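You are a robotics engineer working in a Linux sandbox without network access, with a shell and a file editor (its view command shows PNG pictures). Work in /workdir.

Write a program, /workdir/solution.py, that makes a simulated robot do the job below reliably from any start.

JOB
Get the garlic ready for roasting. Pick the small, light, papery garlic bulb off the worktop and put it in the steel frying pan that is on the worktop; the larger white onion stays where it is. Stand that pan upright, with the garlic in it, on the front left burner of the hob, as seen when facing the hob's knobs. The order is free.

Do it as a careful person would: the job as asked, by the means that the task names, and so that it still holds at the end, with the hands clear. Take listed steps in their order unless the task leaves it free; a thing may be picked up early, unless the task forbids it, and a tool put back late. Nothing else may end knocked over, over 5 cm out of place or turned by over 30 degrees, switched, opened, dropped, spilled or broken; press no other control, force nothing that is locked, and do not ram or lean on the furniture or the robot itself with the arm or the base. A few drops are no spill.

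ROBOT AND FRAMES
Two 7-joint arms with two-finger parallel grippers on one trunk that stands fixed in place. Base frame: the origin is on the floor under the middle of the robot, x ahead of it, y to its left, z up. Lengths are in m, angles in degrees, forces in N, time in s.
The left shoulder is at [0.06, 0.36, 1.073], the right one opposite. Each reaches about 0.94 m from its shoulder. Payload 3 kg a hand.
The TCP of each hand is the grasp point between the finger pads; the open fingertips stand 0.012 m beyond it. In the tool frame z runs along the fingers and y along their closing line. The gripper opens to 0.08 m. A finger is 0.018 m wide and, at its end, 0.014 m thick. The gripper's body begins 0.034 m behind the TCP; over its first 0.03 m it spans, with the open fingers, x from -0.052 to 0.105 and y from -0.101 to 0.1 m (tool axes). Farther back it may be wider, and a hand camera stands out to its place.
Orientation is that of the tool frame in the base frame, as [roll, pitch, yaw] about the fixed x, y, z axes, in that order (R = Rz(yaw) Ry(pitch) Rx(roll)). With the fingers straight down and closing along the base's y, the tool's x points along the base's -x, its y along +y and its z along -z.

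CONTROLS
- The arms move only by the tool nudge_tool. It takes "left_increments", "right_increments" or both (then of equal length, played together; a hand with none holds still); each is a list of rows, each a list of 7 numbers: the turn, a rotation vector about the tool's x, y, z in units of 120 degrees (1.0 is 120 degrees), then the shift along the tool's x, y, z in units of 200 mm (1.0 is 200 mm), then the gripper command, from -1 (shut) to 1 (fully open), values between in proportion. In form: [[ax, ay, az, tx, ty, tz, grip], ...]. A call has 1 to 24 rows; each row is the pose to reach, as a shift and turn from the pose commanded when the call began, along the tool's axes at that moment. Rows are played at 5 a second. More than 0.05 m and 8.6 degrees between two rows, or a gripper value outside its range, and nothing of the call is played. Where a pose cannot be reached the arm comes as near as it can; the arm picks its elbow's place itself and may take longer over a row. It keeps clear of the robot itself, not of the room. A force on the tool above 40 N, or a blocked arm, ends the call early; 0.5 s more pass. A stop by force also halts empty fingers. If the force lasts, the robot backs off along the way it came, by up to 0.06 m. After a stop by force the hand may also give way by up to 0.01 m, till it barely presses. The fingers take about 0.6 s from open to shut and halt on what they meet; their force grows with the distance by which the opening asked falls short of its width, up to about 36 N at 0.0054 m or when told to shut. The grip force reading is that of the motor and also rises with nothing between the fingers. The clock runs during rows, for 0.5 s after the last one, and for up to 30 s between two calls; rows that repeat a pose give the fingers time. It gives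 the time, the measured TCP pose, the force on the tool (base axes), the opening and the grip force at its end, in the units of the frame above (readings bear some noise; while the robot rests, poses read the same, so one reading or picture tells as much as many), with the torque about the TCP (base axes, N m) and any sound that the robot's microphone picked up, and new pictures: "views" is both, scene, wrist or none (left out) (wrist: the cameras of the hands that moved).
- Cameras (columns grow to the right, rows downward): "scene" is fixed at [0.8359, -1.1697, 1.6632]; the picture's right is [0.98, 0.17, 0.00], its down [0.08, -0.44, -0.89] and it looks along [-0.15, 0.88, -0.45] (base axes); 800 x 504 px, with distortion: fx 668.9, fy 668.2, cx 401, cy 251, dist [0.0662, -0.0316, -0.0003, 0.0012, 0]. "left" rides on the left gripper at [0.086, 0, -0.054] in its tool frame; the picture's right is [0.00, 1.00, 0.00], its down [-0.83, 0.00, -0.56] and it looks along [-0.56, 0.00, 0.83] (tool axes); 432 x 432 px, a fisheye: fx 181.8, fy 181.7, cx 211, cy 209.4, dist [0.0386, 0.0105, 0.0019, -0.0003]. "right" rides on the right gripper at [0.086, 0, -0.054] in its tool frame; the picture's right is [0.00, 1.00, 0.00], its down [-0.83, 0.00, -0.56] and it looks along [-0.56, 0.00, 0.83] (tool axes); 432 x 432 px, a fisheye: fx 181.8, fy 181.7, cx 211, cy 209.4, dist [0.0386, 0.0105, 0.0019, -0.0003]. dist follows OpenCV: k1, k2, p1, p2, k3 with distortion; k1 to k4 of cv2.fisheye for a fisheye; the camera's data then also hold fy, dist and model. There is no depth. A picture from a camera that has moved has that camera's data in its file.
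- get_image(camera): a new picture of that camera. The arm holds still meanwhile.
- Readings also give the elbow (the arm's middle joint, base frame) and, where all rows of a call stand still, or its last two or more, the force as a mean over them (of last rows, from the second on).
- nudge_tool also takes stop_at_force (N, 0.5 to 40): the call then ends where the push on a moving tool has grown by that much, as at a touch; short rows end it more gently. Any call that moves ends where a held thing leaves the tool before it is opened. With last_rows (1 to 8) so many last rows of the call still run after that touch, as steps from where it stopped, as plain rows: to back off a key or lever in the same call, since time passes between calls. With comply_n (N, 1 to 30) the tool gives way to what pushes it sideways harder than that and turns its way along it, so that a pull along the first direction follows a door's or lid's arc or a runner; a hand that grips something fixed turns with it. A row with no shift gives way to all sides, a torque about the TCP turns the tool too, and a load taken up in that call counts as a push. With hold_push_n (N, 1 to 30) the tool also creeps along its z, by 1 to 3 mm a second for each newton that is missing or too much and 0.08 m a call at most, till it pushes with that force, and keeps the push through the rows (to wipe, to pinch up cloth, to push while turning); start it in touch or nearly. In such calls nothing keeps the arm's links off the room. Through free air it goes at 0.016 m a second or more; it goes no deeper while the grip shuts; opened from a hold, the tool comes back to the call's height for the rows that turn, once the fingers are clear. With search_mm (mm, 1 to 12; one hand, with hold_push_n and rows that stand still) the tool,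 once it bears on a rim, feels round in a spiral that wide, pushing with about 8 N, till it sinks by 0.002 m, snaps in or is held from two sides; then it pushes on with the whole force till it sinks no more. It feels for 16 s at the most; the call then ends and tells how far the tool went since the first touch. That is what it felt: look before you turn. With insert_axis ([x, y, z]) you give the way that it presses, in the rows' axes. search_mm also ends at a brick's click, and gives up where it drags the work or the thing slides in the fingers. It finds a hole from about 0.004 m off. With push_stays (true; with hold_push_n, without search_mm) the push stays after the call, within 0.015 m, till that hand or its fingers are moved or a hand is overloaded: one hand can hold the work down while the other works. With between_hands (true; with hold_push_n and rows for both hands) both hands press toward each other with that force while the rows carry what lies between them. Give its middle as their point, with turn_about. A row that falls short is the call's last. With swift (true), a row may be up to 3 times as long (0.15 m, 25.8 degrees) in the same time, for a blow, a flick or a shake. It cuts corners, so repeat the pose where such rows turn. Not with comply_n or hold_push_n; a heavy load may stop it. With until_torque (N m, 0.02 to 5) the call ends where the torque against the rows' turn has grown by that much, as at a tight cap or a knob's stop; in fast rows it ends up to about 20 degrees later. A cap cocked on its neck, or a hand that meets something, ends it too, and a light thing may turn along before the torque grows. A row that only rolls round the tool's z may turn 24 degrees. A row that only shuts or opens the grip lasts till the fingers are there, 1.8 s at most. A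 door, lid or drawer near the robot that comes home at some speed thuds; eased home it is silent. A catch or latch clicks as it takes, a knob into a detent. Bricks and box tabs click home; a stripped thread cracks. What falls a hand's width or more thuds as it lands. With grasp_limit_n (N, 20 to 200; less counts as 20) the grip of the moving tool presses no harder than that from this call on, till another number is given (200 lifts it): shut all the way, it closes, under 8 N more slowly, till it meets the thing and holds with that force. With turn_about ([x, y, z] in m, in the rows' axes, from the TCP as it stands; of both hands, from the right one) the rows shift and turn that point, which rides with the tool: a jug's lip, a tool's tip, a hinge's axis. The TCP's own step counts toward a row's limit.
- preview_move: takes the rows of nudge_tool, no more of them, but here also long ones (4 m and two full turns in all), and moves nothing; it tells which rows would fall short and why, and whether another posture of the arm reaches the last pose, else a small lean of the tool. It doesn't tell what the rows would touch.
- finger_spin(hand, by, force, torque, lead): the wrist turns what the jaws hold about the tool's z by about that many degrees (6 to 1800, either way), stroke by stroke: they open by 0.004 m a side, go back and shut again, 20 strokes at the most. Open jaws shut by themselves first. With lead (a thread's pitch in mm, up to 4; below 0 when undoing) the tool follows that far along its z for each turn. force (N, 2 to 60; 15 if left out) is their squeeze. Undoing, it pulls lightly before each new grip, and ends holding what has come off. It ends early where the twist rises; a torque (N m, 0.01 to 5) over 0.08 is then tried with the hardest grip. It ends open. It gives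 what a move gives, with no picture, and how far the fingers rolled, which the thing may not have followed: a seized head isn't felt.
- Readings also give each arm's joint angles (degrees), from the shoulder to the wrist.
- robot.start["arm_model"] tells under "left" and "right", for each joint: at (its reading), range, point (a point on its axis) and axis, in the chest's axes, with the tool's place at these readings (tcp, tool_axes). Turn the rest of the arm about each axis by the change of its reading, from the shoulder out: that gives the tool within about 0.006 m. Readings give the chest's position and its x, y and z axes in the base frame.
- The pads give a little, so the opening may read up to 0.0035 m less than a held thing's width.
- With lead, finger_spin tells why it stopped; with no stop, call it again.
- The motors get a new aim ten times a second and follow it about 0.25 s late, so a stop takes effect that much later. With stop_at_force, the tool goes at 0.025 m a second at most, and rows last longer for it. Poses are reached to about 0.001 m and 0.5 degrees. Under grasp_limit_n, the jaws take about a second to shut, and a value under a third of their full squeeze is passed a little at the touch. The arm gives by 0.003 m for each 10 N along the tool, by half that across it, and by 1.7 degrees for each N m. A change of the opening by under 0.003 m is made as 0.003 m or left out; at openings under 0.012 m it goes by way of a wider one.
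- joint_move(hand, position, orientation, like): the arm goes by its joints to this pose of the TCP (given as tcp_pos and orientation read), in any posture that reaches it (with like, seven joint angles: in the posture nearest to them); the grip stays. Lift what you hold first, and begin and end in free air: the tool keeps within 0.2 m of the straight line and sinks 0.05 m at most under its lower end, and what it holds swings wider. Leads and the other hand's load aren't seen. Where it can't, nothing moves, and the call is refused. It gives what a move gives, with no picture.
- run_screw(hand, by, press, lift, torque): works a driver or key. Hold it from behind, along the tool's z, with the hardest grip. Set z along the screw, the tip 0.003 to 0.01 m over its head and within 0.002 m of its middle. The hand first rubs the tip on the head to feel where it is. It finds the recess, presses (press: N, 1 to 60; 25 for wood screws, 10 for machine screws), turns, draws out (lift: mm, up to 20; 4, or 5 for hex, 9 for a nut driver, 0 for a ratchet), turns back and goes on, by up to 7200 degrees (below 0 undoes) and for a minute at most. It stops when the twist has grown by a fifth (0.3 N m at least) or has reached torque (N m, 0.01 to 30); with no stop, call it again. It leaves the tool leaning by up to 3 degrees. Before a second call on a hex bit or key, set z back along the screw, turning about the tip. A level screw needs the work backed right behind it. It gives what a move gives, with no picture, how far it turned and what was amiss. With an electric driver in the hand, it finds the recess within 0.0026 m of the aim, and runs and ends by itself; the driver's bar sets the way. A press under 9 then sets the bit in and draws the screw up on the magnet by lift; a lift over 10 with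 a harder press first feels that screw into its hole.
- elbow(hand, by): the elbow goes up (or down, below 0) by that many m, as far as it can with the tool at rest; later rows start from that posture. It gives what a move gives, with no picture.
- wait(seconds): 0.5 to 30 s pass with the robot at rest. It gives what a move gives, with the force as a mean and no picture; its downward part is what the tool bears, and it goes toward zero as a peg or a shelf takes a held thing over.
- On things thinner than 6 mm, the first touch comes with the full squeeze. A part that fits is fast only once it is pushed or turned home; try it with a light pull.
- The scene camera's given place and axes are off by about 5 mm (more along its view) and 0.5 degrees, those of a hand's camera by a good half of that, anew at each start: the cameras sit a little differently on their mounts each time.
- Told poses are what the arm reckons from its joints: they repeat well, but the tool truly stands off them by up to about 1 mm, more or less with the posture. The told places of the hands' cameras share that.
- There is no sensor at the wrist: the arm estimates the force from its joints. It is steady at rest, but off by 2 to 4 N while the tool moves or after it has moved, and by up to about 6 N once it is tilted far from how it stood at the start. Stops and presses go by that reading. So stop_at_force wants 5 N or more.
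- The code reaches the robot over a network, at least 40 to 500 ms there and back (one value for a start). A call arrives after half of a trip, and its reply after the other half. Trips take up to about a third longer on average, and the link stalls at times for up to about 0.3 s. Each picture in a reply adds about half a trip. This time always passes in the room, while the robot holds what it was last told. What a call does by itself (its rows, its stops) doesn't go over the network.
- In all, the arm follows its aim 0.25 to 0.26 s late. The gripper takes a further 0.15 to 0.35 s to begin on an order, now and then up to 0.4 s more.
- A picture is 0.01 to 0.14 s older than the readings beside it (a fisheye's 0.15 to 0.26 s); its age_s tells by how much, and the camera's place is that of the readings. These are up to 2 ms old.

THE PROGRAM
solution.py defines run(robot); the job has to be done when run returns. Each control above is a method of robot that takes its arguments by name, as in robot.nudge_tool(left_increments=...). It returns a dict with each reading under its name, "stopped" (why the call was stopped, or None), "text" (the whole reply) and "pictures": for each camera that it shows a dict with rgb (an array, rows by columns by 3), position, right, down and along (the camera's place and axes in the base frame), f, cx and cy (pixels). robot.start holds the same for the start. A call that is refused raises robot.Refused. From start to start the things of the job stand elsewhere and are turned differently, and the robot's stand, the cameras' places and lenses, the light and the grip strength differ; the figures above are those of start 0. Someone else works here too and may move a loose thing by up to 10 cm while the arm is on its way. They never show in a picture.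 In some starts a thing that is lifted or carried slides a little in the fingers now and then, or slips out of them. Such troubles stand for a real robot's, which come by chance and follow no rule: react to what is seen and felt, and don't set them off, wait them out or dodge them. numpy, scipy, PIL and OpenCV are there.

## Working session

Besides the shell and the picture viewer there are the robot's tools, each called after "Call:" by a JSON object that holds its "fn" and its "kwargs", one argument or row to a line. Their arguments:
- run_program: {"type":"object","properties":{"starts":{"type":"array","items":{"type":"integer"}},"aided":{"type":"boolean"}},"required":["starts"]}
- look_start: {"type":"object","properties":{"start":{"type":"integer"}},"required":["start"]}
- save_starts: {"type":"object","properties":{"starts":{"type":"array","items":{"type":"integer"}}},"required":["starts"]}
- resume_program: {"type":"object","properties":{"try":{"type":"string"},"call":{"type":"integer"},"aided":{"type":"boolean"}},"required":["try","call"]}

Start 0 reads:
t: 0.0
left_tcp_pos: [0.4241, 0.2347, 1.3698]
left_orientation: [179.9, 0.0, 180.0]
left_contact_force: [0.0, 0.0, 0.0]
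left_moment: [0.0, 0.0, 0.0]
left_width: 0.0799
left_gripper_force: 0.0
left_joint angles: [8.6, -24.0, 7.1, 98.3, 2.9, 105.4, 15.8]
left_elbow: [0.0061, 0.3581, 1.395]
right_tcp_pos: [0.462, -0.1513, 1.3407]
right_orientation: [-180.0, 0.1, 179.9]
right_contact_force: [0.0, 0.0, 0.0]
right_moment: [0.0, 0.0, 0.0]
right_width: 0.0799
right_gripper_force: 0.0
right_joint angles: [16.6, -14.7, 8.7, 94.5, 2.2, 100.0, 25.6]
right_elbow: [0.0549, -0.348, 1.3991]
chest position: [0.0001, -0.0, 1.073]
chest axes: [[1.0, 0.0, 0.0], [0.0, 1.0, 0.0], [0.0, 0.0, 1.0]]
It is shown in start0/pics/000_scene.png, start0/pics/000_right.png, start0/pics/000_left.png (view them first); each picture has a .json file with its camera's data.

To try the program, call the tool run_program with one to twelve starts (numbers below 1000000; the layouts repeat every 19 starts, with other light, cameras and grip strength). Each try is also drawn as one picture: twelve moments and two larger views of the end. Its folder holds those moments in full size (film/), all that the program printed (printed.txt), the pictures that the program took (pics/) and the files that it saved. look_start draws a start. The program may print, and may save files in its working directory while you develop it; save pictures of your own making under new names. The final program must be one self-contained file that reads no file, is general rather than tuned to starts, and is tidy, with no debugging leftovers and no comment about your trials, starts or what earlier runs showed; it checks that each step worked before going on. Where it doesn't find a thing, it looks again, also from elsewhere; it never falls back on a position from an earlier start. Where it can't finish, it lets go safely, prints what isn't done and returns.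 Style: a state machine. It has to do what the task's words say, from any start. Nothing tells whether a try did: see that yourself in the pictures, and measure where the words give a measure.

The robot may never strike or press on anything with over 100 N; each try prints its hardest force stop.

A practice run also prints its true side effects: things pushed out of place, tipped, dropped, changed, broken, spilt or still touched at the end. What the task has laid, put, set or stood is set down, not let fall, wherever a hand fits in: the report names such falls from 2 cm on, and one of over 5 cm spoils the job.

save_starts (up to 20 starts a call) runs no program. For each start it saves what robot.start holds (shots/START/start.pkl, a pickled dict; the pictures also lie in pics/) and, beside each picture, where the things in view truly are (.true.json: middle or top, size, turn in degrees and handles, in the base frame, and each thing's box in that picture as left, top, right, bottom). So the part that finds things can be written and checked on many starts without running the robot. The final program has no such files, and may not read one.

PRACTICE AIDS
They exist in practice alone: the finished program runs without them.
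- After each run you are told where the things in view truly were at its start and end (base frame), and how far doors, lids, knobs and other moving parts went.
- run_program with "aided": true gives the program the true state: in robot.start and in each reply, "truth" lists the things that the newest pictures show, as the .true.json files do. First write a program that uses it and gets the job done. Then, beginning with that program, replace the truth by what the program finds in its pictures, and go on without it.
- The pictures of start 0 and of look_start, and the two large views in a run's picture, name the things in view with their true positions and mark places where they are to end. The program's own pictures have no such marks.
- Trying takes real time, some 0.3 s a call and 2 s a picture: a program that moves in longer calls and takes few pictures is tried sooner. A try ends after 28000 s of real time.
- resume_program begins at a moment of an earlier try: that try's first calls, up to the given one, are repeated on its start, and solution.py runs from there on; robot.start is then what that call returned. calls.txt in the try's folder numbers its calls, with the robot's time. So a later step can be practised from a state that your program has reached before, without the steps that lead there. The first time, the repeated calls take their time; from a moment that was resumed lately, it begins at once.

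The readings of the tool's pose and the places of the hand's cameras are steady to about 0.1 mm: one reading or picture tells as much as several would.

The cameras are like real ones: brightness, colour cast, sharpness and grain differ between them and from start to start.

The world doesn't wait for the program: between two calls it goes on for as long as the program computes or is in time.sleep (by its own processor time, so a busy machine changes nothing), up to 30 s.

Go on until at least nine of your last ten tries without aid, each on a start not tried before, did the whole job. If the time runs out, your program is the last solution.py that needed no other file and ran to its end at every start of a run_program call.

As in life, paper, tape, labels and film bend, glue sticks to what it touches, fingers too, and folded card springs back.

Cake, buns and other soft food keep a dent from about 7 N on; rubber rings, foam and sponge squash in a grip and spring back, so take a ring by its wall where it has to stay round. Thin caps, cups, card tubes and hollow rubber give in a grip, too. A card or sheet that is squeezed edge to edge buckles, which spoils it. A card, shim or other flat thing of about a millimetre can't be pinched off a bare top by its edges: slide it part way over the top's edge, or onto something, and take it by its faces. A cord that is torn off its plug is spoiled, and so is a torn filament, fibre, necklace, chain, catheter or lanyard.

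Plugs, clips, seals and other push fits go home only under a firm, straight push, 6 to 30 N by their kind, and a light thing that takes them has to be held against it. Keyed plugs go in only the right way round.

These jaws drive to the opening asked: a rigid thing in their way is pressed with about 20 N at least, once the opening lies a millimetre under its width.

```bash
cd /workdir; ls -laR . | head -50; cat start0/pics/*.json; nproc; free -g; python3 -c "import cv2, scipy, numpy, sys; print(cv2.__version__, scipy.__version__, numpy.__version__, sys.version)"; pip list 2>/dev/null
```

```text
.:
total 16
drwxr-xr-x  4 agent agent 4096 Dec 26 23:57 .
drwxr-xr-x 22 root  root  4096 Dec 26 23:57 ..
drwxr-xr-x  2 agent agent 4096 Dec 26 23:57 pics
drwxr-xr-x  3 agent agent 4096 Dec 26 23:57 start0

./pics:
total 8
drwxr-xr-x 2 agent agent 4096 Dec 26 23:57 .
drwxr-xr-x 4 agent agent 4096 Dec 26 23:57 ..

./start0:
total 12
drwxr-xr-x 3 agent agent 4096 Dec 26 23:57 .
drwxr-xr-x 4 agent agent 4096 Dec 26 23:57 ..
drwxr-xr-x 2 agent agent 4096 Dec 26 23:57 pics

./start0/pics:
total 1140
drwxr-xr-x 2 agent agent   4096 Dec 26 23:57 .
drwxr-xr-x 3 agent agent   4096 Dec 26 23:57 ..
-rw-r--r-- 1 agent agent    267 Jan  1  1970 000_left.json
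-rw-r--r-- 1 agent agent 279424 Jan  1  1970 000_left.png
-rw-r--r-- 1 agent agent    269 Jan  1  1970 000_right.json
-rw-r--r-- 1 agent agent 238155 Jan  1  1970 000_right.png
-rw-r--r-- 1 agent agent    273 Jan  1  1970 000_scene.json
-rw-r--r-- 1 agent agent 619179 Jan  1  1970 000_scene.png
{"position": [0.3388, 0.2351, 1.4238], "right": [0.0, 1.0, 0.0012], "down": [0.8271, -0.0006, 0.5621], "along": [0.5621, 0.001, -0.8271], "f": 181.8, "cx": 211.0, "cy": 209.4, "fy": 181.7, "dist": [0.0386, 0.0105, 0.0019, -0.0003], "model": "fisheye", "age_s": 0.207}{"position": [0.3757, -0.1503, 1.3952], "right": [0.0014, 1.0, -0.0], "down": [0.8271, -0.0012, 0.562], "along": [0.562, -0.0008, -0.8271], "f": 181.8, "cx": 211.0, "cy": 209.4, "fy": 181.7, "dist": [0.0386, 0.0105, 0.0019, -0.0003], "model": "fisheye", "age_s": 0.226}{"position": [0.8359, -1.1697, 1.6632], "right": [0.985, 0.1723, 0.0], "down": [0.0777, -0.444, -0.8927], "along": [-0.1538, 0.8793, -0.4507], "f": 668.9, "cx": 401.0, "cy": 251.0, "fy": 668.2, "dist": [0.0662, -0.0316, -0.0003, 0.0012, 0], "model": "radial", "age_s": 0.1}2
               total        used        free      shared  buff/cache   available
Mem:               3           0           3           0           0           3
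Swap:              0           0           0
4.12.0 1.16.1 2.3.5 3.13.15 (main, Aug  5 2026, 12:25:43) [GCC 15.3.0]
```

View /workdir/start0/pics/000_scene.png

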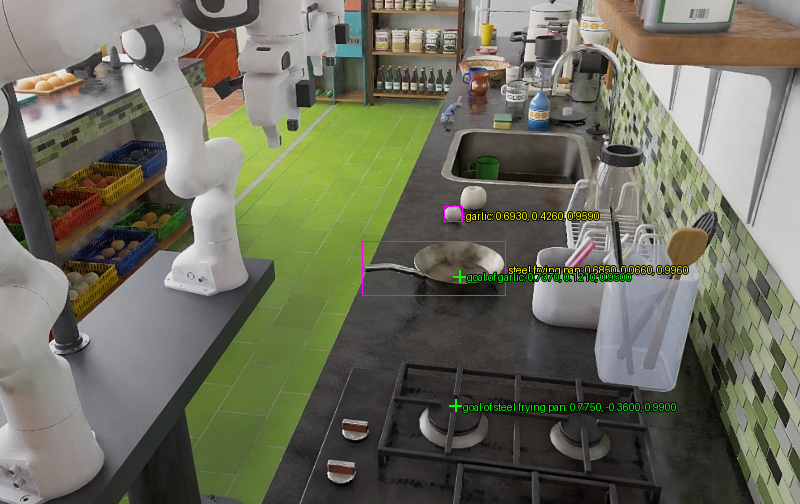

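View /workdir/start0/pics/000_right.png

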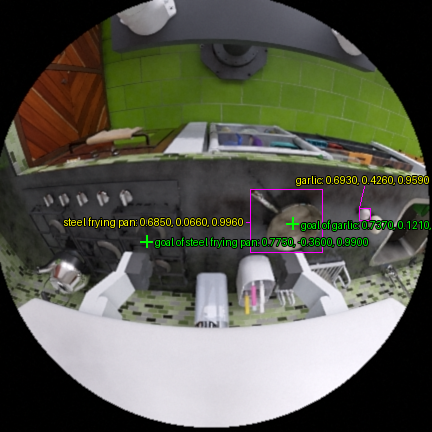

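View /workdir/start0/pics/000_left.png

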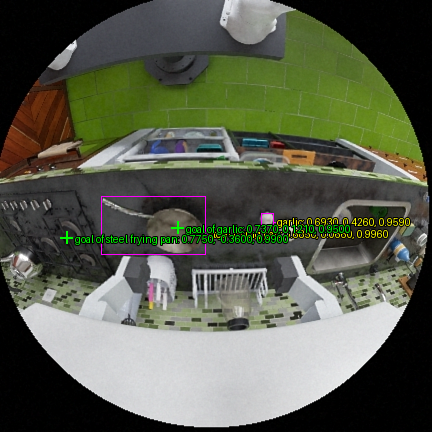

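Call:
{"fn": "save_starts", "kwargs": {
  "starts": [0,1,2,3,4,5,6,7,8,9,10,11,12,13,14,15,16,17,18]
}}

```text
shots/0: start.pkl, pics/000_scene.true.json, pics/000_right.true.json, pics/000_left.true.json
shots/1: start.pkl, pics/000_scene.true.json, pics/000_right.true.json, pics/000_left.true.json
shots/2: start.pkl, pics/000_scene.true.json, pics/000_right.true.json, pics/000_left.true.json
shots/3: start.pkl, pics/000_scene.true.json, pics/000_right.true.json, pics/000_left.true.json
shots/4: start.pkl, pics/000_scene.true.json, pics/000_right.true.json, pics/000_left.true.json
shots/5: start.pkl, pics/000_scene.true.json, pics/000_right.true.json, pics/000_left.true.json
shots/6: start.pkl, pics/000_scene.true.json, pics/000_right.true.json, pics/000_left.true.json
shots/7: start.pkl, pics/000_scene.true.json, pics/000_right.true.json, pics/000_left.true.json
shots/8: start.pkl, pics/000_scene.true.json, pics/000_right.true.json, pics/000_left.true.json
shots/9: start.pkl, pics/000_scene.true.json, pics/000_right.true.json, pics/000_left.true.json
shots/10: start.pkl, pics/000_scene.true.json, pics/000_right.true.json, pics/000_left.true.json
shots/11: start.pkl, pics/000_scene.true.json, pics/000_right.true.json, pics/000_left.true.json
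shots/12: start.pkl, pics/000_scene.true.json, pics/000_right.true.json, pics/000_left.true.json
shots/13: start.pkl, pics/000_scene.true.json, pics/000_right.true.json, pics/000_left.true.json
shots/14: start.pkl, pics/000_scene.true.json, pics/000_right.true.json, pics/000_left.true.json
shots/15: start.pkl, pics/000_scene.true.json, pics/000_right.true.json, pics/000_left.true.json
shots/16: start.pkl, pics/000_scene.true.json, pics/000_right.true.json, pics/000_left.true.json
shots/17: start.pkl, pics/000_scene.true.json, pics/000_right.true.json, pics/000_left.true.json
shots/18: start.pkl, pics/000_scene.true.json, pics/000_right.true.json, pics/000_left.true.json
```

```bash
cd /workdir; ls shots/0/pics; cat shots/0/pics/*.true.json; echo; python3 -c "
import pickle
d=pickle.load(open('shots/0/start.pkl','rb'))
for k,v in d.items():
    if k=='pictures':
        for c,p in v.items():
            print(c,{a:(b if a!='rgb' else b.shape) for a,b in p.items()})
    else: print(k,repr(v))
"
```

```text
000_left.json
000_left.png
000_left.true.json
000_right.json
000_right.png
000_right.true.json
000_scene.json
000_scene.png
000_scene.true.json
{"time_s": 0.0, "things": [{"name": "garlic", "centre": [0.693, 0.426, 0.959], "size": [0.047, 0.045, 0.037], "yaw": 142.0, "tilt": 0, "foot_top_z": [0.94, 0.977], "box": [261, 213, 273, 226]}, {"name": "steel frying pan", "centre": [0.685, 0.066, 0.996], "size": [0.348, 0.186, 0.111], "yaw": -134.0, "tilt": 0, "foot_top_z": [0.94, 1.051], "box": [101, 196, 205, 254]}, {"name": "front left burner", "top": [0.775, -0.36, 0.99], "size": [0.16, 0.16], "yaw": -180.0}]}{"time_s": 0.0, "things": [{"name": "garlic", "centre": [0.693, 0.426, 0.959], "size": [0.047, 0.045, 0.037], "yaw": 142.0, "tilt": 0, "foot_top_z": [0.94, 0.977], "box":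 [359, 208, 370, 220]}, {"name": "steel frying pan", "centre": [0.685, 0.066, 0.996], "size": [0.348, 0.186, 0.111], "yaw": -134.0, "tilt": 0, "foot_top_z": [0.94, 1.051], "box": [250, 189, 322, 252]}, {"name": "front left burner", "top": [0.775, -0.36, 0.99], "size": [0.16, 0.16], "yaw": -180.0}]}{"time_s": 0.0, "things": [{"name": "garlic", "centre": [0.693, 0.426, 0.959], "size": [0.047, 0.045, 0.037], "yaw": 142.0, "tilt": 0, "foot_top_z": [0.94, 0.977], "box": [444, 206, 462, 221]}, {"name": "steel frying pan", "centre": [0.685, 0.066, 0.996], "size": [0.348, 0.186, 0.111], "yaw": -134.0, "tilt": 0, "foot_top_z": [0.94, 1.051], "box": [362, 241, 505, 295]}, {"name": "front left burner", "top": [0.775, -0.36, 0.99], "size": [0.16, 0.16], "yaw": -180.0}]}
stopped None
text 't: 0.0\nleft_tcp_pos: [0.4241, 0.2347, 1.3698]\nleft_orientation: [179.9, 0.0, 180.0]\nleft_contact_force: [0.0, 0.0, 0.0]\nleft_moment: [0.0, 0.0, 0.0]\nleft_width: 0.0799\nleft_gripper_force: 0.0\nleft_joint angles: [8.6, -24.0, 7.1, 98.3, 2.9, 105.4, 15.8]\nleft_elbow: [0.0061, 0.3581, 1.395]\nright_tcp_pos: [0.462, -0.1513, 1.3407]\nright_orientation: [-180.0, 0.1, 179.9]\nright_contact_force: [0.0, 0.0, 0.0]\nright_moment: [0.0, 0.0, 0.0]\nright_width: 0.0799\nright_gripper_force: 0.0\nright_joint angles: [16.6, -14.7, 8.7, 94.5, 2.2, 100.0, 25.6]\nright_elbow: [0.0549, -0.348, 1.3991]\nchest position: [0.0001, -0.0, 1.073]\nchest axes: [[1.0, 0.0, 0.0], [0.0, 1.0, 0.0], [0.0, 0.0, 1.0]]'
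t 0.0
left_tcp_pos [0.4241, 0.2347, 1.3698]
left_orientation [179.9, 0.0, 180.0]
left_contact_force [0.0, 0.0, 0.0]
left_moment [0.0, 0.0, 0.0]
left_width 0.0799
left_gripper_force 0.0
left_joint angles [8.6, -24.0, 7.1, 98.3, 2.9, 105.4, 15.8]
left_elbow [0.0061, 0.3581, 1.395]
right_tcp_pos [0.462, -0.1513, 1.3407]
right_orientation [-180.0, 0.1, 179.9]
right_contact_force [0.0, 0.0, 0.0]
right_moment [0.0, 0.0, 0.0]
right_width 0.0799
right_gripper_force 0.0
right_joint angles [16.6, -14.7, 8.7, 94.5, 2.2, 100.0, 25.6]
right_elbow [0.0549, -0.348, 1.3991]
chest position [0.0001, -0.0, 1.073]
chest axes [[1.0, 0.0, 0.0], [0.0, 1.0, 0.0], [0.0, 0.0, 1.0]]
scene {'position': array([ 0.8359, -1.1697,  1.6632]), 'right': array([0.985 , 0.1723, 0.    ]), 'down': array([ 0.0777, -0.444 , -0.8927]), 'along': array([-0.1538,  0.8793, -0.4507]), 'f': 668.9, 'cx': 401.0, 'cy': 251.0, 'fy': 668.2, 'dist': array([ 0.0662, -0.0316, -0.0003,  0.0012,  0.    ]), 'model': 'radial', 'age_s': 0.1, 'rgb': (504, 800, 3)}
right {'position': array([ 0.3757, -0.1503,  1.3952]), 'right': array([ 0.0014,  1.    , -0.    ]), 'down': array([ 0.8271, -0.0012,  0.562 ]), 'along': array([ 5.620e-01, -8.000e-04, -8.271e-01]), 'f': 181.8, 'cx': 211.0, 'cy': 209.4, 'fy': 181.7, 'dist': array([ 0.0386,  0.0105,  0.0019, -0.0003]), 'model': 'fisheye', 'age_s': 0.226, 'rgb': (432, 432, 3)}
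left {'position': array([0.3388, 0.2351, 1.4238]), 'right': array([0.    , 1.    , 0.0012]), 'down': array([ 8.271e-01, -6.000e-04,  5.621e-01]), 'along': array([ 0.5621,  0.001 , -0.8271]), 'f': 181.8, 'cx': 211.0, 'cy': 209.4, 'fy': 181.7, 'dist': array([ 0.0386,  0.0105,  0.0019, -0.0003]), 'model': 'fisheye', 'age_s': 0.207, 'rgb': (432, 432, 3)}
arm_model {'left': {'at': [8.57, -23.95, 7.13, 98.32, 2.92, 105.43, 15.84], 'range': [[-164.0, 164.0], [-99.0, 99.0], [-164.0, 164.0], [6.0, 174.0], [-164.0, 164.0], [-33.0, 179.0], [-209.0, 119.0]], 'point': [[0.06, 0.36, 0.0], [0.06, 0.36, 0.0], [-0.0669, 0.3791, 0.2888], [0.0056, 0.3579, 0.322], [0.3393, 0.2584, 0.5037], [0.3393, 0.2584, 0.5037], [0.424, 0.2345, 0.3968]], 'axis': [[0.0, 0.0, -1.0], [0.149, 0.9888, 0.0], [0.4015, -0.0605, -0.9139], [0.2599, 0.9643, 0.0504], [-0.927, 0.2638, -0.2664], [0.2734, 0.9619, 0.0013], [-0.0007, -0.0011, 1.0]], 'slides': [False, False, False, False, False, False, False], 'tcp': [0.4241, 0.2346, 0.2968], 'tool_axes': [[-1.0, 0.0005, -0.0007], [0.0005, 1.0, 0.0011], [0.0007, 0.0011, -1.0]]}, 'right': {'at': [16.59, -14.68, 8.75, 94.45, 2.22, 100.01, 25.57], 'range': [[-164.0, 164.0], [-99.0, 99.0], [-164.0, 164.0], [6.0, 174.0], [-164.0, 164.0], [-33.0, 179.0], [-209.0, 119.0]], 'point': [[0.06, -0.36, 0.0], [0.06, -0.36, 0.0], [-0.0167, -0.3829, 0.3057], [0.0553, -0.3483, 0.3263], [0.3823, -0.1891, 0.4746], [0.3823, -0.1891, 0.4746], [0.4619, -0.1513, 0.3677]], 'axis': [[0.0, 0.0, 1.0], [-0.2855, 0.9584, 0.0], [-0.2429, -0.0723, 0.9674], [-0.4232, 0.9052, -0.0385], [0.8891, 0.4231, 0.1746], [-0.4296, 0.903, -0.0004], [0.0009, 0.0, -1.0]], 'slides': [False, False, False, False, False, False, False], 'tcp': [0.462, -0.1513, 0.2677], 'tool_axes': [[-1.0, 0.0021, -0.0009], [0.0021, 1.0,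 0.0], [0.0009, 0.0, -1.0]]}}
```

```bash
cd /workdir; cat > /tmp/list.py <<'E'
import pickle, json
for s in range(19):
    d=pickle.load(open(f'shots/{s}/start.pkl','rb'))
    th={}
    for c in ['scene','left','right']:
        for t in json.load(open(f'shots/{s}/pics/000_{c}.true.json'))['things']:
            th[t['name']]=t
    print(s, 'L',d['left_tcp_pos'],'R',d['right_tcp_pos'],'chest',d['chest position'],'scene',d['pictures']['scene']['position'], d['pictures']['scene']['f'])
    for n,t in th.items():
        print('    ',{k:v for k,v in t.items() if k!='box'})
E
python3 /tmp/list.py
python3 - <<'E'
import cv2, numpy as np
for k in range(4):
    ims=[cv2.imread(f'/workdir/shots/{s}/pics/000_scene.png') for s in range(k*6,min(19,k*6+6))]
    for i,im in enumerate(ims): cv2.putText(im,str(k*6+i),(10,30),0,1,(0,0,255),2)
    while len(ims)<6: ims.append(np.zeros_like(ims[0]))
    m=np.vstack([np.hstack(ims[i*2:i*2+2]) for i in range(3)])
    cv2.imwrite(f'/tmp/scene{k}.jpg',m)
E
```

```text
0 L [0.4241, 0.2347, 1.3698] R [0.462, -0.1513, 1.3407] chest [0.0001, -0.0, 1.073] scene [ 0.8359 -1.1697  1.6632] 668.9
     {'name': 'garlic', 'centre': [0.693, 0.426, 0.959], 'size': [0.047, 0.045, 0.037], 'yaw': 142.0, 'tilt': 0, 'foot_top_z': [0.94, 0.977]}
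     {'name': 'steel frying pan', 'centre': [0.685, 0.066, 0.996], 'size': [0.348, 0.186, 0.111], 'yaw': -134.0, 'tilt': 0, 'foot_top_z': [0.94, 1.051]}
     {'name': 'front left burner', 'top': [0.775, -0.36, 0.99], 'size': [0.16, 0.16], 'yaw': -180.0}
1 L [0.568, 0.2626, 1.3406] R [0.5336, -0.1762, 1.3502] chest [0.0001, 0.0, 1.073] scene [0.9323 1.1566 1.605 ] 668.9
     {'name': 'garlic', 'centre': [0.772, 0.377, 0.959], 'size': [0.047, 0.045, 0.037], 'yaw': -107.0, 'tilt': 0, 'foot_top_z': [0.94, 0.977]}
     {'name': 'steel frying pan', 'centre': [0.709, 0.162, 0.996], 'size': [0.348, 0.186, 0.111], 'yaw': 175.0, 'tilt': 0, 'foot_top_z': [0.94, 1.051]}
     {'name': 'front left burner', 'top': [0.825, -0.31, 0.99], 'size': [0.16, 0.16], 'yaw': 180.0}
2 L [0.4635, 0.143, 1.3642] R [0.513, -0.226, 1.2677] chest [-0.0, 0.0003, 1.073] scene [ 0.7415 -0.8279  1.5035] 508.5
     {'name': 'garlic', 'centre': [0.757, 0.297, 0.959], 'size': [0.047, 0.045, 0.037], 'yaw': 91.0, 'tilt': 0, 'foot_top_z': [0.94, 0.977]}
     {'name': 'steel frying pan', 'centre': [0.716, 0.047, 0.996], 'size': [0.348, 0.186, 0.111], 'yaw': 129.0, 'tilt': 0, 'foot_top_z': [0.94, 1.051]}
     {'name': 'front left burner', 'top': [0.825, -0.31, 0.99], 'size': [0.16, 0.16], 'yaw': 180.0}
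     {'name': 'front left burner knob', 'centre': [0.68, -0.36, 0.96], 'handles': [[0.68, -0.36, 0.968]], 'moves': 'turns', 'axis': [0.0, 0.0, -1.0], 'pivot': [0.68, -0.36, 0.95], 'now': 0.0, 'shut_open': [0.0, 160.0]}
     {'name': 'back left burner knob', 'centre': [0.68, -0.445, 0.96], 'handles': [[0.68, -0.445, 0.968]], 'moves': 'turns', 'axis': [0.0, 0.0, -1.0], 'pivot': [0.68, -0.445, 0.95], 'now': 0.0, 'shut_open': [0.0, 160.0]}
3 L [0.4905, 0.1816, 1.3585] R [0.5598, -0.2882, 1.2864] chest [-0.0001, 0.0, 1.0729] scene [0.9492 0.7468 1.4576] 512.2
     {'name': 'garlic', 'centre': [0.717, 0.313, 0.959], 'size': [0.047, 0.045, 0.037], 'yaw': -126.0, 'tilt': 0, 'foot_top_z': [0.94, 0.977]}
     {'name': 'steel frying pan', 'centre': [0.654, -0.02, 0.996], 'size': [0.348, 0.186, 0.111], 'yaw': 180.0, 'tilt': 0, 'foot_top_z': [0.94, 1.051]}
     {'name': 'front left burner', 'top': [0.775, -0.26, 0.99], 'size': [0.16, 0.16], 'yaw': 180.0}
     {'name': 'front left burner knob', 'centre': [0.63, -0.31, 0.96], 'handles': [[0.63, -0.31, 0.968]], 'moves': 'turns', 'axis': [0.0, 0.0, -1.0], 'pivot': [0.63, -0.31, 0.95], 'now': 0.0, 'shut_open': [0.0, 160.0]}
     {'name': 'back left burner knob', 'centre': [0.63, -0.395, 0.96], 'handles': [[0.63, -0.395, 0.968]], 'moves': 'turns', 'axis': [0.0, 0.0, -1.0], 'pivot': [0.63, -0.395, 0.95], 'now': 0.0, 'shut_open': [0.0, 160.0]}
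     {'name': 'middle burner knob', 'centre': [0.63, -0.48, 0.96], 'handles': [[0.63, -0.48, 0.968]], 'moves': 'turns', 'axis': [0.0, 0.0, -1.0], 'pivot': [0.63, -0.48, 0.95], 'now': 0.0, 'shut_open': [0.0, 160.0]}
     {'name': 'front right burner knob', 'centre': [0.63, -0.565, 0.96], 'handles': [[0.63, -0.565, 0.968]], 'moves': 'turns', 'axis': [0.0, 0.0, -1.0], 'pivot': [0.63, -0.565, 0.95], 'now': 0.0, 'shut_open': [0.0, 160.0]}
     {'name': 'left hob grate', 'centre': [0.867, -0.263, 0.97], 'size': [0.213, 0.383, 0.04], 'yaw': -90.0, 'tilt': 0, 'foot_top_z': [0.95, 0.99]}
4 L [0.5068, 0.1597, 1.3343] R [0.534, -0.1767, 1.3322] chest [0.0001, -0.0002, 1.0729] scene [0.3023 0.665  1.4303] 610.1
     {'name': 'garlic', 'centre': [0.82, 0.282, 0.959], 'size': [0.047, 0.045, 0.037], 'yaw': -61.0, 'tilt': 0, 'foot_top_z': [0.94, 0.977]}
     {'name': 'steel frying pan', 'centre': [0.794, 0.039, 0.996], 'size': [0.348, 0.186, 0.111], 'yaw': 119.0, 'tilt': 0, 'foot_top_z': [0.94, 1.051]}
     {'name': 'front left burner', 'top': [0.875, -0.31, 0.99], 'size': [0.16, 0.16], 'yaw': 180.0}
5 L [0.4914, 0.3117, 1.3026] R [0.467, -0.1324, 1.3366] chest [-0.0001, -0.0002, 1.073] scene [1.0378 0.8794 1.4837] 517.9
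     {'name': 'garlic', 'centre': [0.739, 0.481, 0.959], 'size': [0.047, 0.045, 0.037], 'yaw': 112.0, 'tilt': 0, 'foot_top_z': [0.94, 0.977]}
     {'name': 'steel frying pan', 'centre': [0.734, 0.16, 0.996], 'size': [0.348, 0.186, 0.111], 'yaw': 134.0, 'tilt': 0, 'foot_top_z': [0.94, 1.051]}
     {'name': 'front left burner', 'top': [0.825, -0.26, 0.99], 'size': [0.16, 0.16], 'yaw': -180.0}
6 L [0.5614, 0.3413, 1.2971] R [0.5066, -0.168, 1.2932] chest [-0.0003, -0.0001, 1.073] scene [ 0.8904 -0.8089  1.428 ] 520.6
     {'name': 'garlic', 'centre': [0.713, 0.3, 0.959], 'size': [0.047, 0.045, 0.037], 'yaw': 19.0, 'tilt': 0, 'foot_top_z': [0.94, 0.977]}
     {'name': 'steel frying pan', 'centre': [0.7, 0.068, 0.996], 'size': [0.348, 0.186, 0.111], 'yaw': -94.0, 'tilt': 0, 'foot_top_z': [0.94, 1.051]}
     {'name': 'front left burner', 'top': [0.775, -0.31, 0.99], 'size': [0.16, 0.16], 'yaw': -180.0}
     {'name': 'front left burner knob', 'centre': [0.63, -0.36, 0.96], 'handles': [[0.63, -0.36, 0.968]], 'moves': 'turns', 'axis': [0.0, 0.0, -1.0], 'pivot': [0.63, -0.36, 0.95], 'now': 0.0, 'shut_open': [0.0, 160.0]}
     {'name': 'onion', 'centre': [0.74, 0.537, 0.97], 'size': [0.07, 0.066, 0.06], 'yaw': -180.0, 'tilt': 0, 'foot_top_z': [0.94, 1.0]}
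7 L [0.4313, 0.2216, 1.3238] R [0.48, -0.1948, 1.3636] chest [-0.0, 0.0001, 1.0728] scene [0.1411 0.6686 1.3607] 634.7
     {'name': 'garlic', 'centre': [0.689, 0.32, 0.959], 'size': [0.047, 0.045, 0.037], 'yaw': 154.0, 'tilt': 0, 'foot_top_z': [0.94, 0.977]}
     {'name': 'steel frying pan', 'centre': [0.698, 0.005, 0.996], 'size': [0.348, 0.186, 0.111], 'yaw': -51.0, 'tilt': 0, 'foot_top_z': [0.94, 1.051]}
     {'name': 'front left burner', 'top': [0.775, -0.31, 0.99], 'size': [0.16, 0.16], 'yaw': 180.0}
8 L [0.4483, 0.1864, 1.2976] R [0.4795, -0.2743, 1.2741] chest [-0.0, -0.0, 1.0731] scene [ 1.0786 -0.7332  1.4867] 564.9
     {'name': 'garlic', 'centre': [0.761, 0.255, 0.959], 'size': [0.047, 0.045, 0.037], 'yaw': -166.0, 'tilt': 0, 'foot_top_z': [0.94, 0.977]}
     {'name': 'steel frying pan', 'centre': [0.704, -0.065, 0.996], 'size': [0.348, 0.186, 0.111], 'yaw': 180.0, 'tilt': 0, 'foot_top_z': [0.94, 1.051]}
     {'name': 'front left burner', 'top': [0.825, -0.31, 0.99], 'size': [0.16, 0.16], 'yaw': 180.0}
     {'name': 'front left burner knob', 'centre': [0.68, -0.36, 0.96], 'handles': [[0.68, -0.36, 0.968]], 'moves': 'turns', 'axis': [0.0, 0.0, -1.0], 'pivot': [0.68, -0.36, 0.95], 'now': 0.0, 'shut_open': [0.0, 160.0]}
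     {'name': 'back left burner knob', 'centre': [0.68, -0.445, 0.96], 'handles': [[0.68, -0.445, 0.968]], 'moves': 'turns', 'axis': [0.0, 0.0, -1.0], 'pivot': [0.68, -0.445, 0.95], 'now': 0.0, 'shut_open': [0.0, 160.0]}
9 L [0.5432, 0.1453, 1.281] R [0.4601, -0.2696, 1.3686] chest [0.0, -0.0, 1.0729] scene [ 0.8523 -0.8799  1.4623] 528.6
     {'name': 'garlic', 'centre': [0.761, 0.265, 0.959], 'size': [0.047, 0.045, 0.037], 'yaw': 12.0, 'tilt': 0, 'foot_top_z': [0.94, 0.977]}
     {'name': 'steel frying pan', 'centre': [0.704, -0.108, 0.996], 'size': [0.348, 0.186, 0.111], 'yaw': 180.0, 'tilt': 0, 'foot_top_z': [0.94, 1.051]}
     {'name': 'front left burner', 'top': [0.825, -0.36, 0.99], 'size': [0.16, 0.16], 'yaw': -180.0}
     {'name': 'onion', 'centre': [0.79, 0.342, 0.97], 'size': [0.07, 0.066, 0.06], 'yaw': -180.0, 'tilt': 0, 'foot_top_z': [0.94, 1.0]}
10 L [0.4546, 0.1695, 1.3267] R [0.5894, -0.2961, 1.3086] chest [0.0001, 0.0001, 1.0729] scene [1.0009 0.6402 1.2986] 542.0
     {'name': 'garlic', 'centre': [0.69, 0.197, 0.959], 'size': [0.047, 0.045, 0.037], 'yaw': 86.0, 'tilt': 0, 'foot_top_z': [0.94, 0.977]}
     {'name': 'steel frying pan', 'centre': [0.654, 0.004, 0.996], 'size': [0.348, 0.186, 0.111], 'yaw': 180.0, 'tilt': 0, 'foot_top_z': [0.94, 1.051]}
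     {'name': 'front left burner', 'top': [0.775, -0.26, 0.99], 'size': [0.16, 0.16], 'yaw': 180.0}
     {'name': 'front left burner knob', 'centre': [0.63, -0.31, 0.96], 'handles': [[0.63, -0.31, 0.968]], 'moves': 'turns', 'axis': [0.0, 0.0, -1.0], 'pivot': [0.63, -0.31, 0.95], 'now': 0.0, 'shut_open': [0.0, 160.0]}
     {'name': 'back left burner knob', 'centre': [0.63, -0.395, 0.96], 'handles': [[0.63, -0.395, 0.968]], 'moves': 'turns', 'axis': [0.0, 0.0, -1.0], 'pivot': [0.63, -0.395, 0.95], 'now': 0.0, 'shut_open': [0.0, 160.0]}
     {'name': 'middle burner knob', 'centre': [0.63, -0.48, 0.96], 'handles': [[0.63, -0.48, 0.968]], 'moves': 'turns', 'axis': [0.0, 0.0, -1.0], 'pivot': [0.63, -0.48, 0.95], 'now': 0.0, 'shut_open': [0.0, 160.0]}
     {'name': 'left hob grate', 'centre': [0.867, -0.263, 0.97], 'size': [0.213, 0.383, 0.04], 'yaw': -90.0, 'tilt': 0, 'foot_top_z': [0.95, 0.99]}
     {'name': 'front right burner knob', 'centre': [0.63, -0.565, 0.96], 'handles': [[0.63, -0.565, 0.968]], 'moves': 'turns', 'axis': [0.0, 0.0, -1.0], 'pivot': [0.63, -0.565, 0.95], 'now': 0.0, 'shut_open': [0.0, 160.0]}
11 L [0.5123, 0.2465, 1.2797] R [0.4764, -0.2266, 1.3389] chest [0.0, 0.0002, 1.0729] scene [ 0.9386 -1.1116  1.5445] 668.9
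     {'name': 'garlic', 'centre': [0.744, 0.252, 0.959], 'size': [0.047, 0.045, 0.037], 'yaw': 66.0, 'tilt': 0, 'foot_top_z': [0.94, 0.977]}
     {'name': 'steel frying pan', 'centre': [0.704, -0.003, 0.996], 'size': [0.348, 0.186, 0.111], 'yaw': 180.0, 'tilt': 0, 'foot_top_z': [0.94, 1.051]}
     {'name': 'front left burner', 'top': [0.825, -0.26, 0.99], 'size': [0.16, 0.16], 'yaw': -180.0}
     {'name': 'front left burner knob', 'centre': [0.68, -0.31, 0.96], 'handles': [[0.68, -0.31, 0.968]], 'moves': 'turns', 'axis': [0.0, 0.0, -1.0], 'pivot': [0.68, -0.31, 0.95], 'now': 0.0, 'shut_open': [0.0, 160.0]}
12 L [0.4761, 0.094, 1.324] R [0.5171, -0.3885, 1.3306] chest [-0.0002, 0.0002, 1.073] scene [0.6278 0.5983 1.4921] 530.2
     {'name': 'garlic', 'centre': [0.739, 0.117, 0.959], 'size': [0.047, 0.045, 0.037], 'yaw': 149.0, 'tilt': 0, 'foot_top_z': [0.94, 0.977]}
     {'name': 'steel frying pan', 'centre': [0.704, -0.133, 0.996], 'size': [0.348, 0.186, 0.111], 'yaw': 180.0, 'tilt': 0, 'foot_top_z': [0.94, 1.051]}
     {'name': 'front left burner', 'top': [0.825, -0.36, 0.99], 'size': [0.16, 0.16], 'yaw': 180.0}
     {'name': 'front left burner knob', 'centre': [0.68, -0.41, 0.96], 'handles': [[0.68, -0.41, 0.968]], 'moves': 'turns', 'axis': [0.0, 0.0, -1.0], 'pivot': [0.68, -0.41, 0.95], 'now': 0.0, 'shut_open': [0.0, 160.0]}
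     {'name': 'back left burner knob', 'centre': [0.68, -0.495, 0.96], 'handles': [[0.68, -0.495, 0.968]], 'moves': 'turns', 'axis': [0.0, 0.0, -1.0], 'pivot': [0.68, -0.495, 0.95], 'now': 0.0, 'shut_open': [0.0, 160.0]}
     {'name': 'middle burner knob', 'centre': [0.68, -0.58, 0.96], 'handles': [[0.68, -0.58, 0.968]], 'moves': 'turns', 'axis': [0.0, 0.0, -1.0], 'pivot': [0.68, -0.58, 0.95], 'now': 0.0, 'shut_open': [0.0, 160.0]}
13 L [0.4758, 0.095, 1.3441] R [0.4899, -0.2466, 1.2967] chest [-0.0001, -0.0, 1.0729] scene [ 0.7177 -0.934   1.3123] 572.5
     {'name': 'garlic', 'centre': [0.67, 0.137, 0.959], 'size': [0.047, 0.045, 0.037], 'yaw': -140.0, 'tilt': 0, 'foot_top_z': [0.94, 0.977]}
     {'name': 'steel frying pan', 'centre': [0.687, -0.094, 0.996], 'size': [0.348, 0.186, 0.111], 'yaw': -21.0, 'tilt': 0, 'foot_top_z': [0.94, 1.051]}
     {'name': 'front left burner', 'top': [0.775, -0.36, 0.99], 'size': [0.16, 0.16], 'yaw': 180.0}
     {'name': 'front left burner knob', 'centre': [0.63, -0.41, 0.96], 'handles': [[0.63, -0.41, 0.968]], 'moves': 'turns', 'axis': [0.0, 0.0, -1.0], 'pivot': [0.63, -0.41, 0.95], 'now': 0.0, 'shut_open': [0.0, 160.0]}
     {'name': 'back left burner knob', 'centre': [0.63, -0.495, 0.96], 'handles': [[0.63, -0.495, 0.968]], 'moves': 'turns', 'axis': [0.0, 0.0, -1.0], 'pivot': [0.63, -0.495, 0.95], 'now': 0.0, 'shut_open': [0.0, 160.0]}
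14 L [0.4482, 0.2763, 1.3025] R [0.4635, -0.1431, 1.303] chest [-0.0001, 0.0001, 1.073] scene [0.9604 0.932  1.3183] 527.4
     {'name': 'garlic', 'centre': [0.781, 0.448, 0.959], 'size': [0.047, 0.045, 0.037], 'yaw': 38.0, 'tilt': 0, 'foot_top_z': [0.94, 0.977]}
     {'name': 'steel frying pan', 'centre': [0.738, 0.095, 0.996], 'size': [0.348, 0.186, 0.111], 'yaw': -107.0, 'tilt': 0, 'foot_top_z': [0.94, 1.051]}
     {'name': 'front left burner', 'top': [0.875, -0.31, 0.99], 'size': [0.16, 0.16], 'yaw': -180.0}
15 L [0.5055, 0.1581, 1.343] R [0.5345, -0.3296, 1.316] chest [0.0001, -0.0001, 1.0729] scene [0.9277 0.6086 1.4917] 581.5
     {'name': 'garlic', 'centre': [0.753, 0.113, 0.959], 'size': [0.047, 0.045, 0.037], 'yaw': 28.0, 'tilt': 0, 'foot_top_z': [0.94, 0.977]}
     {'name': 'steel frying pan', 'centre': [0.704, -0.035, 0.996], 'size': [0.348, 0.186, 0.111], 'yaw': 180.0, 'tilt': 0, 'foot_top_z': [0.94, 1.051]}
     {'name': 'front left burner', 'top': [0.825, -0.31, 0.99], 'size': [0.16, 0.16], 'yaw': 180.0}
     {'name': 'front left burner knob', 'centre': [0.68, -0.36, 0.96], 'handles': [[0.68, -0.36, 0.968]], 'moves': 'turns', 'axis': [0.0, 0.0, -1.0], 'pivot': [0.68, -0.36, 0.95], 'now': 0.0, 'shut_open': [0.0, 160.0]}
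     {'name': 'back left burner knob', 'centre': [0.68, -0.445, 0.96], 'handles': [[0.68, -0.445, 0.968]], 'moves': 'turns', 'axis': [0.0, 0.0, -1.0], 'pivot': [0.68, -0.445, 0.95], 'now': 0.0, 'shut_open': [0.0, 160.0]}
     {'name': 'middle burner knob', 'centre': [0.68, -0.53, 0.96], 'handles': [[0.68, -0.53, 0.968]], 'moves': 'turns', 'axis': [0.0, 0.0, -1.0], 'pivot': [0.68, -0.53, 0.95], 'now': 0.0, 'shut_open': [0.0, 160.0]}
16 L [0.6029, 0.2937, 1.2957] R [0.5222, -0.15, 1.2965] chest [-0.0, -0.0001, 1.0728] scene [ 0.3331 -0.7934  1.3207] 624.7
     {'name': 'garlic', 'centre': [0.746, 0.425, 0.959], 'size': [0.047, 0.045, 0.037], 'yaw': -83.0, 'tilt': 0, 'foot_top_z': [0.94, 0.977]}
     {'name': 'steel frying pan', 'centre': [0.704, 0.102, 0.996], 'size': [0.348, 0.186, 0.111], 'yaw': 180.0, 'tilt': 0, 'foot_top_z': [0.94, 1.051]}
     {'name': 'front left burner', 'top': [0.825, -0.31, 0.99], 'size': [0.16, 0.16], 'yaw': 180.0}
     {'name': 'front left burner knob', 'centre': [0.68, -0.36, 0.96], 'handles': [[0.68, -0.36, 0.968]], 'moves': 'turns', 'axis': [0.0, 0.0, -1.0], 'pivot': [0.68, -0.36, 0.95], 'now': 0.0, 'shut_open': [0.0, 160.0]}
17 L [0.5233, 0.2845, 1.2773] R [0.4954, -0.2242, 1.3123] chest [0.0001, 0.0001, 1.0729] scene [1.0189 0.7585 1.3569] 533.6
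     {'name': 'garlic', 'centre': [0.734, 0.318, 0.959], 'size': [0.047, 0.045, 0.037], 'yaw': 83.0, 'tilt': 0, 'foot_top_z': [0.94, 0.977]}
     {'name': 'steel frying pan', 'centre': [0.724, 0.023, 0.996], 'size': [0.348, 0.186, 0.111], 'yaw': -113.0, 'tilt': 0, 'foot_top_z': [0.94, 1.051]}
     {'name': 'front left burner', 'top': [0.825, -0.31, 0.99], 'size': [0.16, 0.16], 'yaw': -180.0}
     {'name': 'front left burner knob', 'centre': [0.68, -0.36, 0.96], 'handles': [[0.68, -0.36, 0.968]], 'moves': 'turns', 'axis': [0.0, 0.0, -1.0], 'pivot': [0.68, -0.36, 0.95], 'now': 0.0, 'shut_open': [0.0, 160.0]}
18 L [0.5735, 0.1917, 1.2637] R [0.5694, -0.266, 1.2978] chest [-0.0, 0.0001, 1.0729] scene [0.812  0.7016 1.4154] 523.3
     {'name': 'garlic', 'centre': [0.731, 0.216, 0.959], 'size': [0.047, 0.045, 0.037], 'yaw': 1.0, 'tilt': 0, 'foot_top_z': [0.94, 0.977]}
     {'name': 'steel frying pan', 'centre': [0.704, 0.012, 0.996], 'size': [0.348, 0.186, 0.111], 'yaw': 180.0, 'tilt': 0, 'foot_top_z': [0.94, 1.051]}
     {'name': 'front left burner', 'top': [0.825, -0.26, 0.99], 'size': [0.16, 0.16], 'yaw': -180.0}
     {'name': 'front left burner knob', 'centre': [0.68, -0.31, 0.96], 'handles': [[0.68, -0.31, 0.968]], 'moves': 'turns', 'axis': [0.0, 0.0, -1.0], 'pivot': [0.68, -0.31, 0.95], 'now': 0.0, 'shut_open': [0.0, 160.0]}
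     {'name': 'back left burner knob', 'centre': [0.68, -0.395, 0.96], 'handles': [[0.68, -0.395, 0.968]], 'moves': 'turns', 'axis': [0.0, 0.0, -1.0], 'pivot': [0.68, -0.395, 0.95], 'now': 0.0, 'shut_open': [0.0, 160.0]}
     {'name': 'middle burner knob', 'centre': [0.68, -0.48, 0.96], 'handles': [[0.68, -0.48, 0.968]], 'moves': 'turns', 'axis': [0.0, 0.0, -1.0], 'pivot': [0.68, -0.48, 0.95], 'now': 0.0, 'shut_open': [0.0, 160.0]}
```

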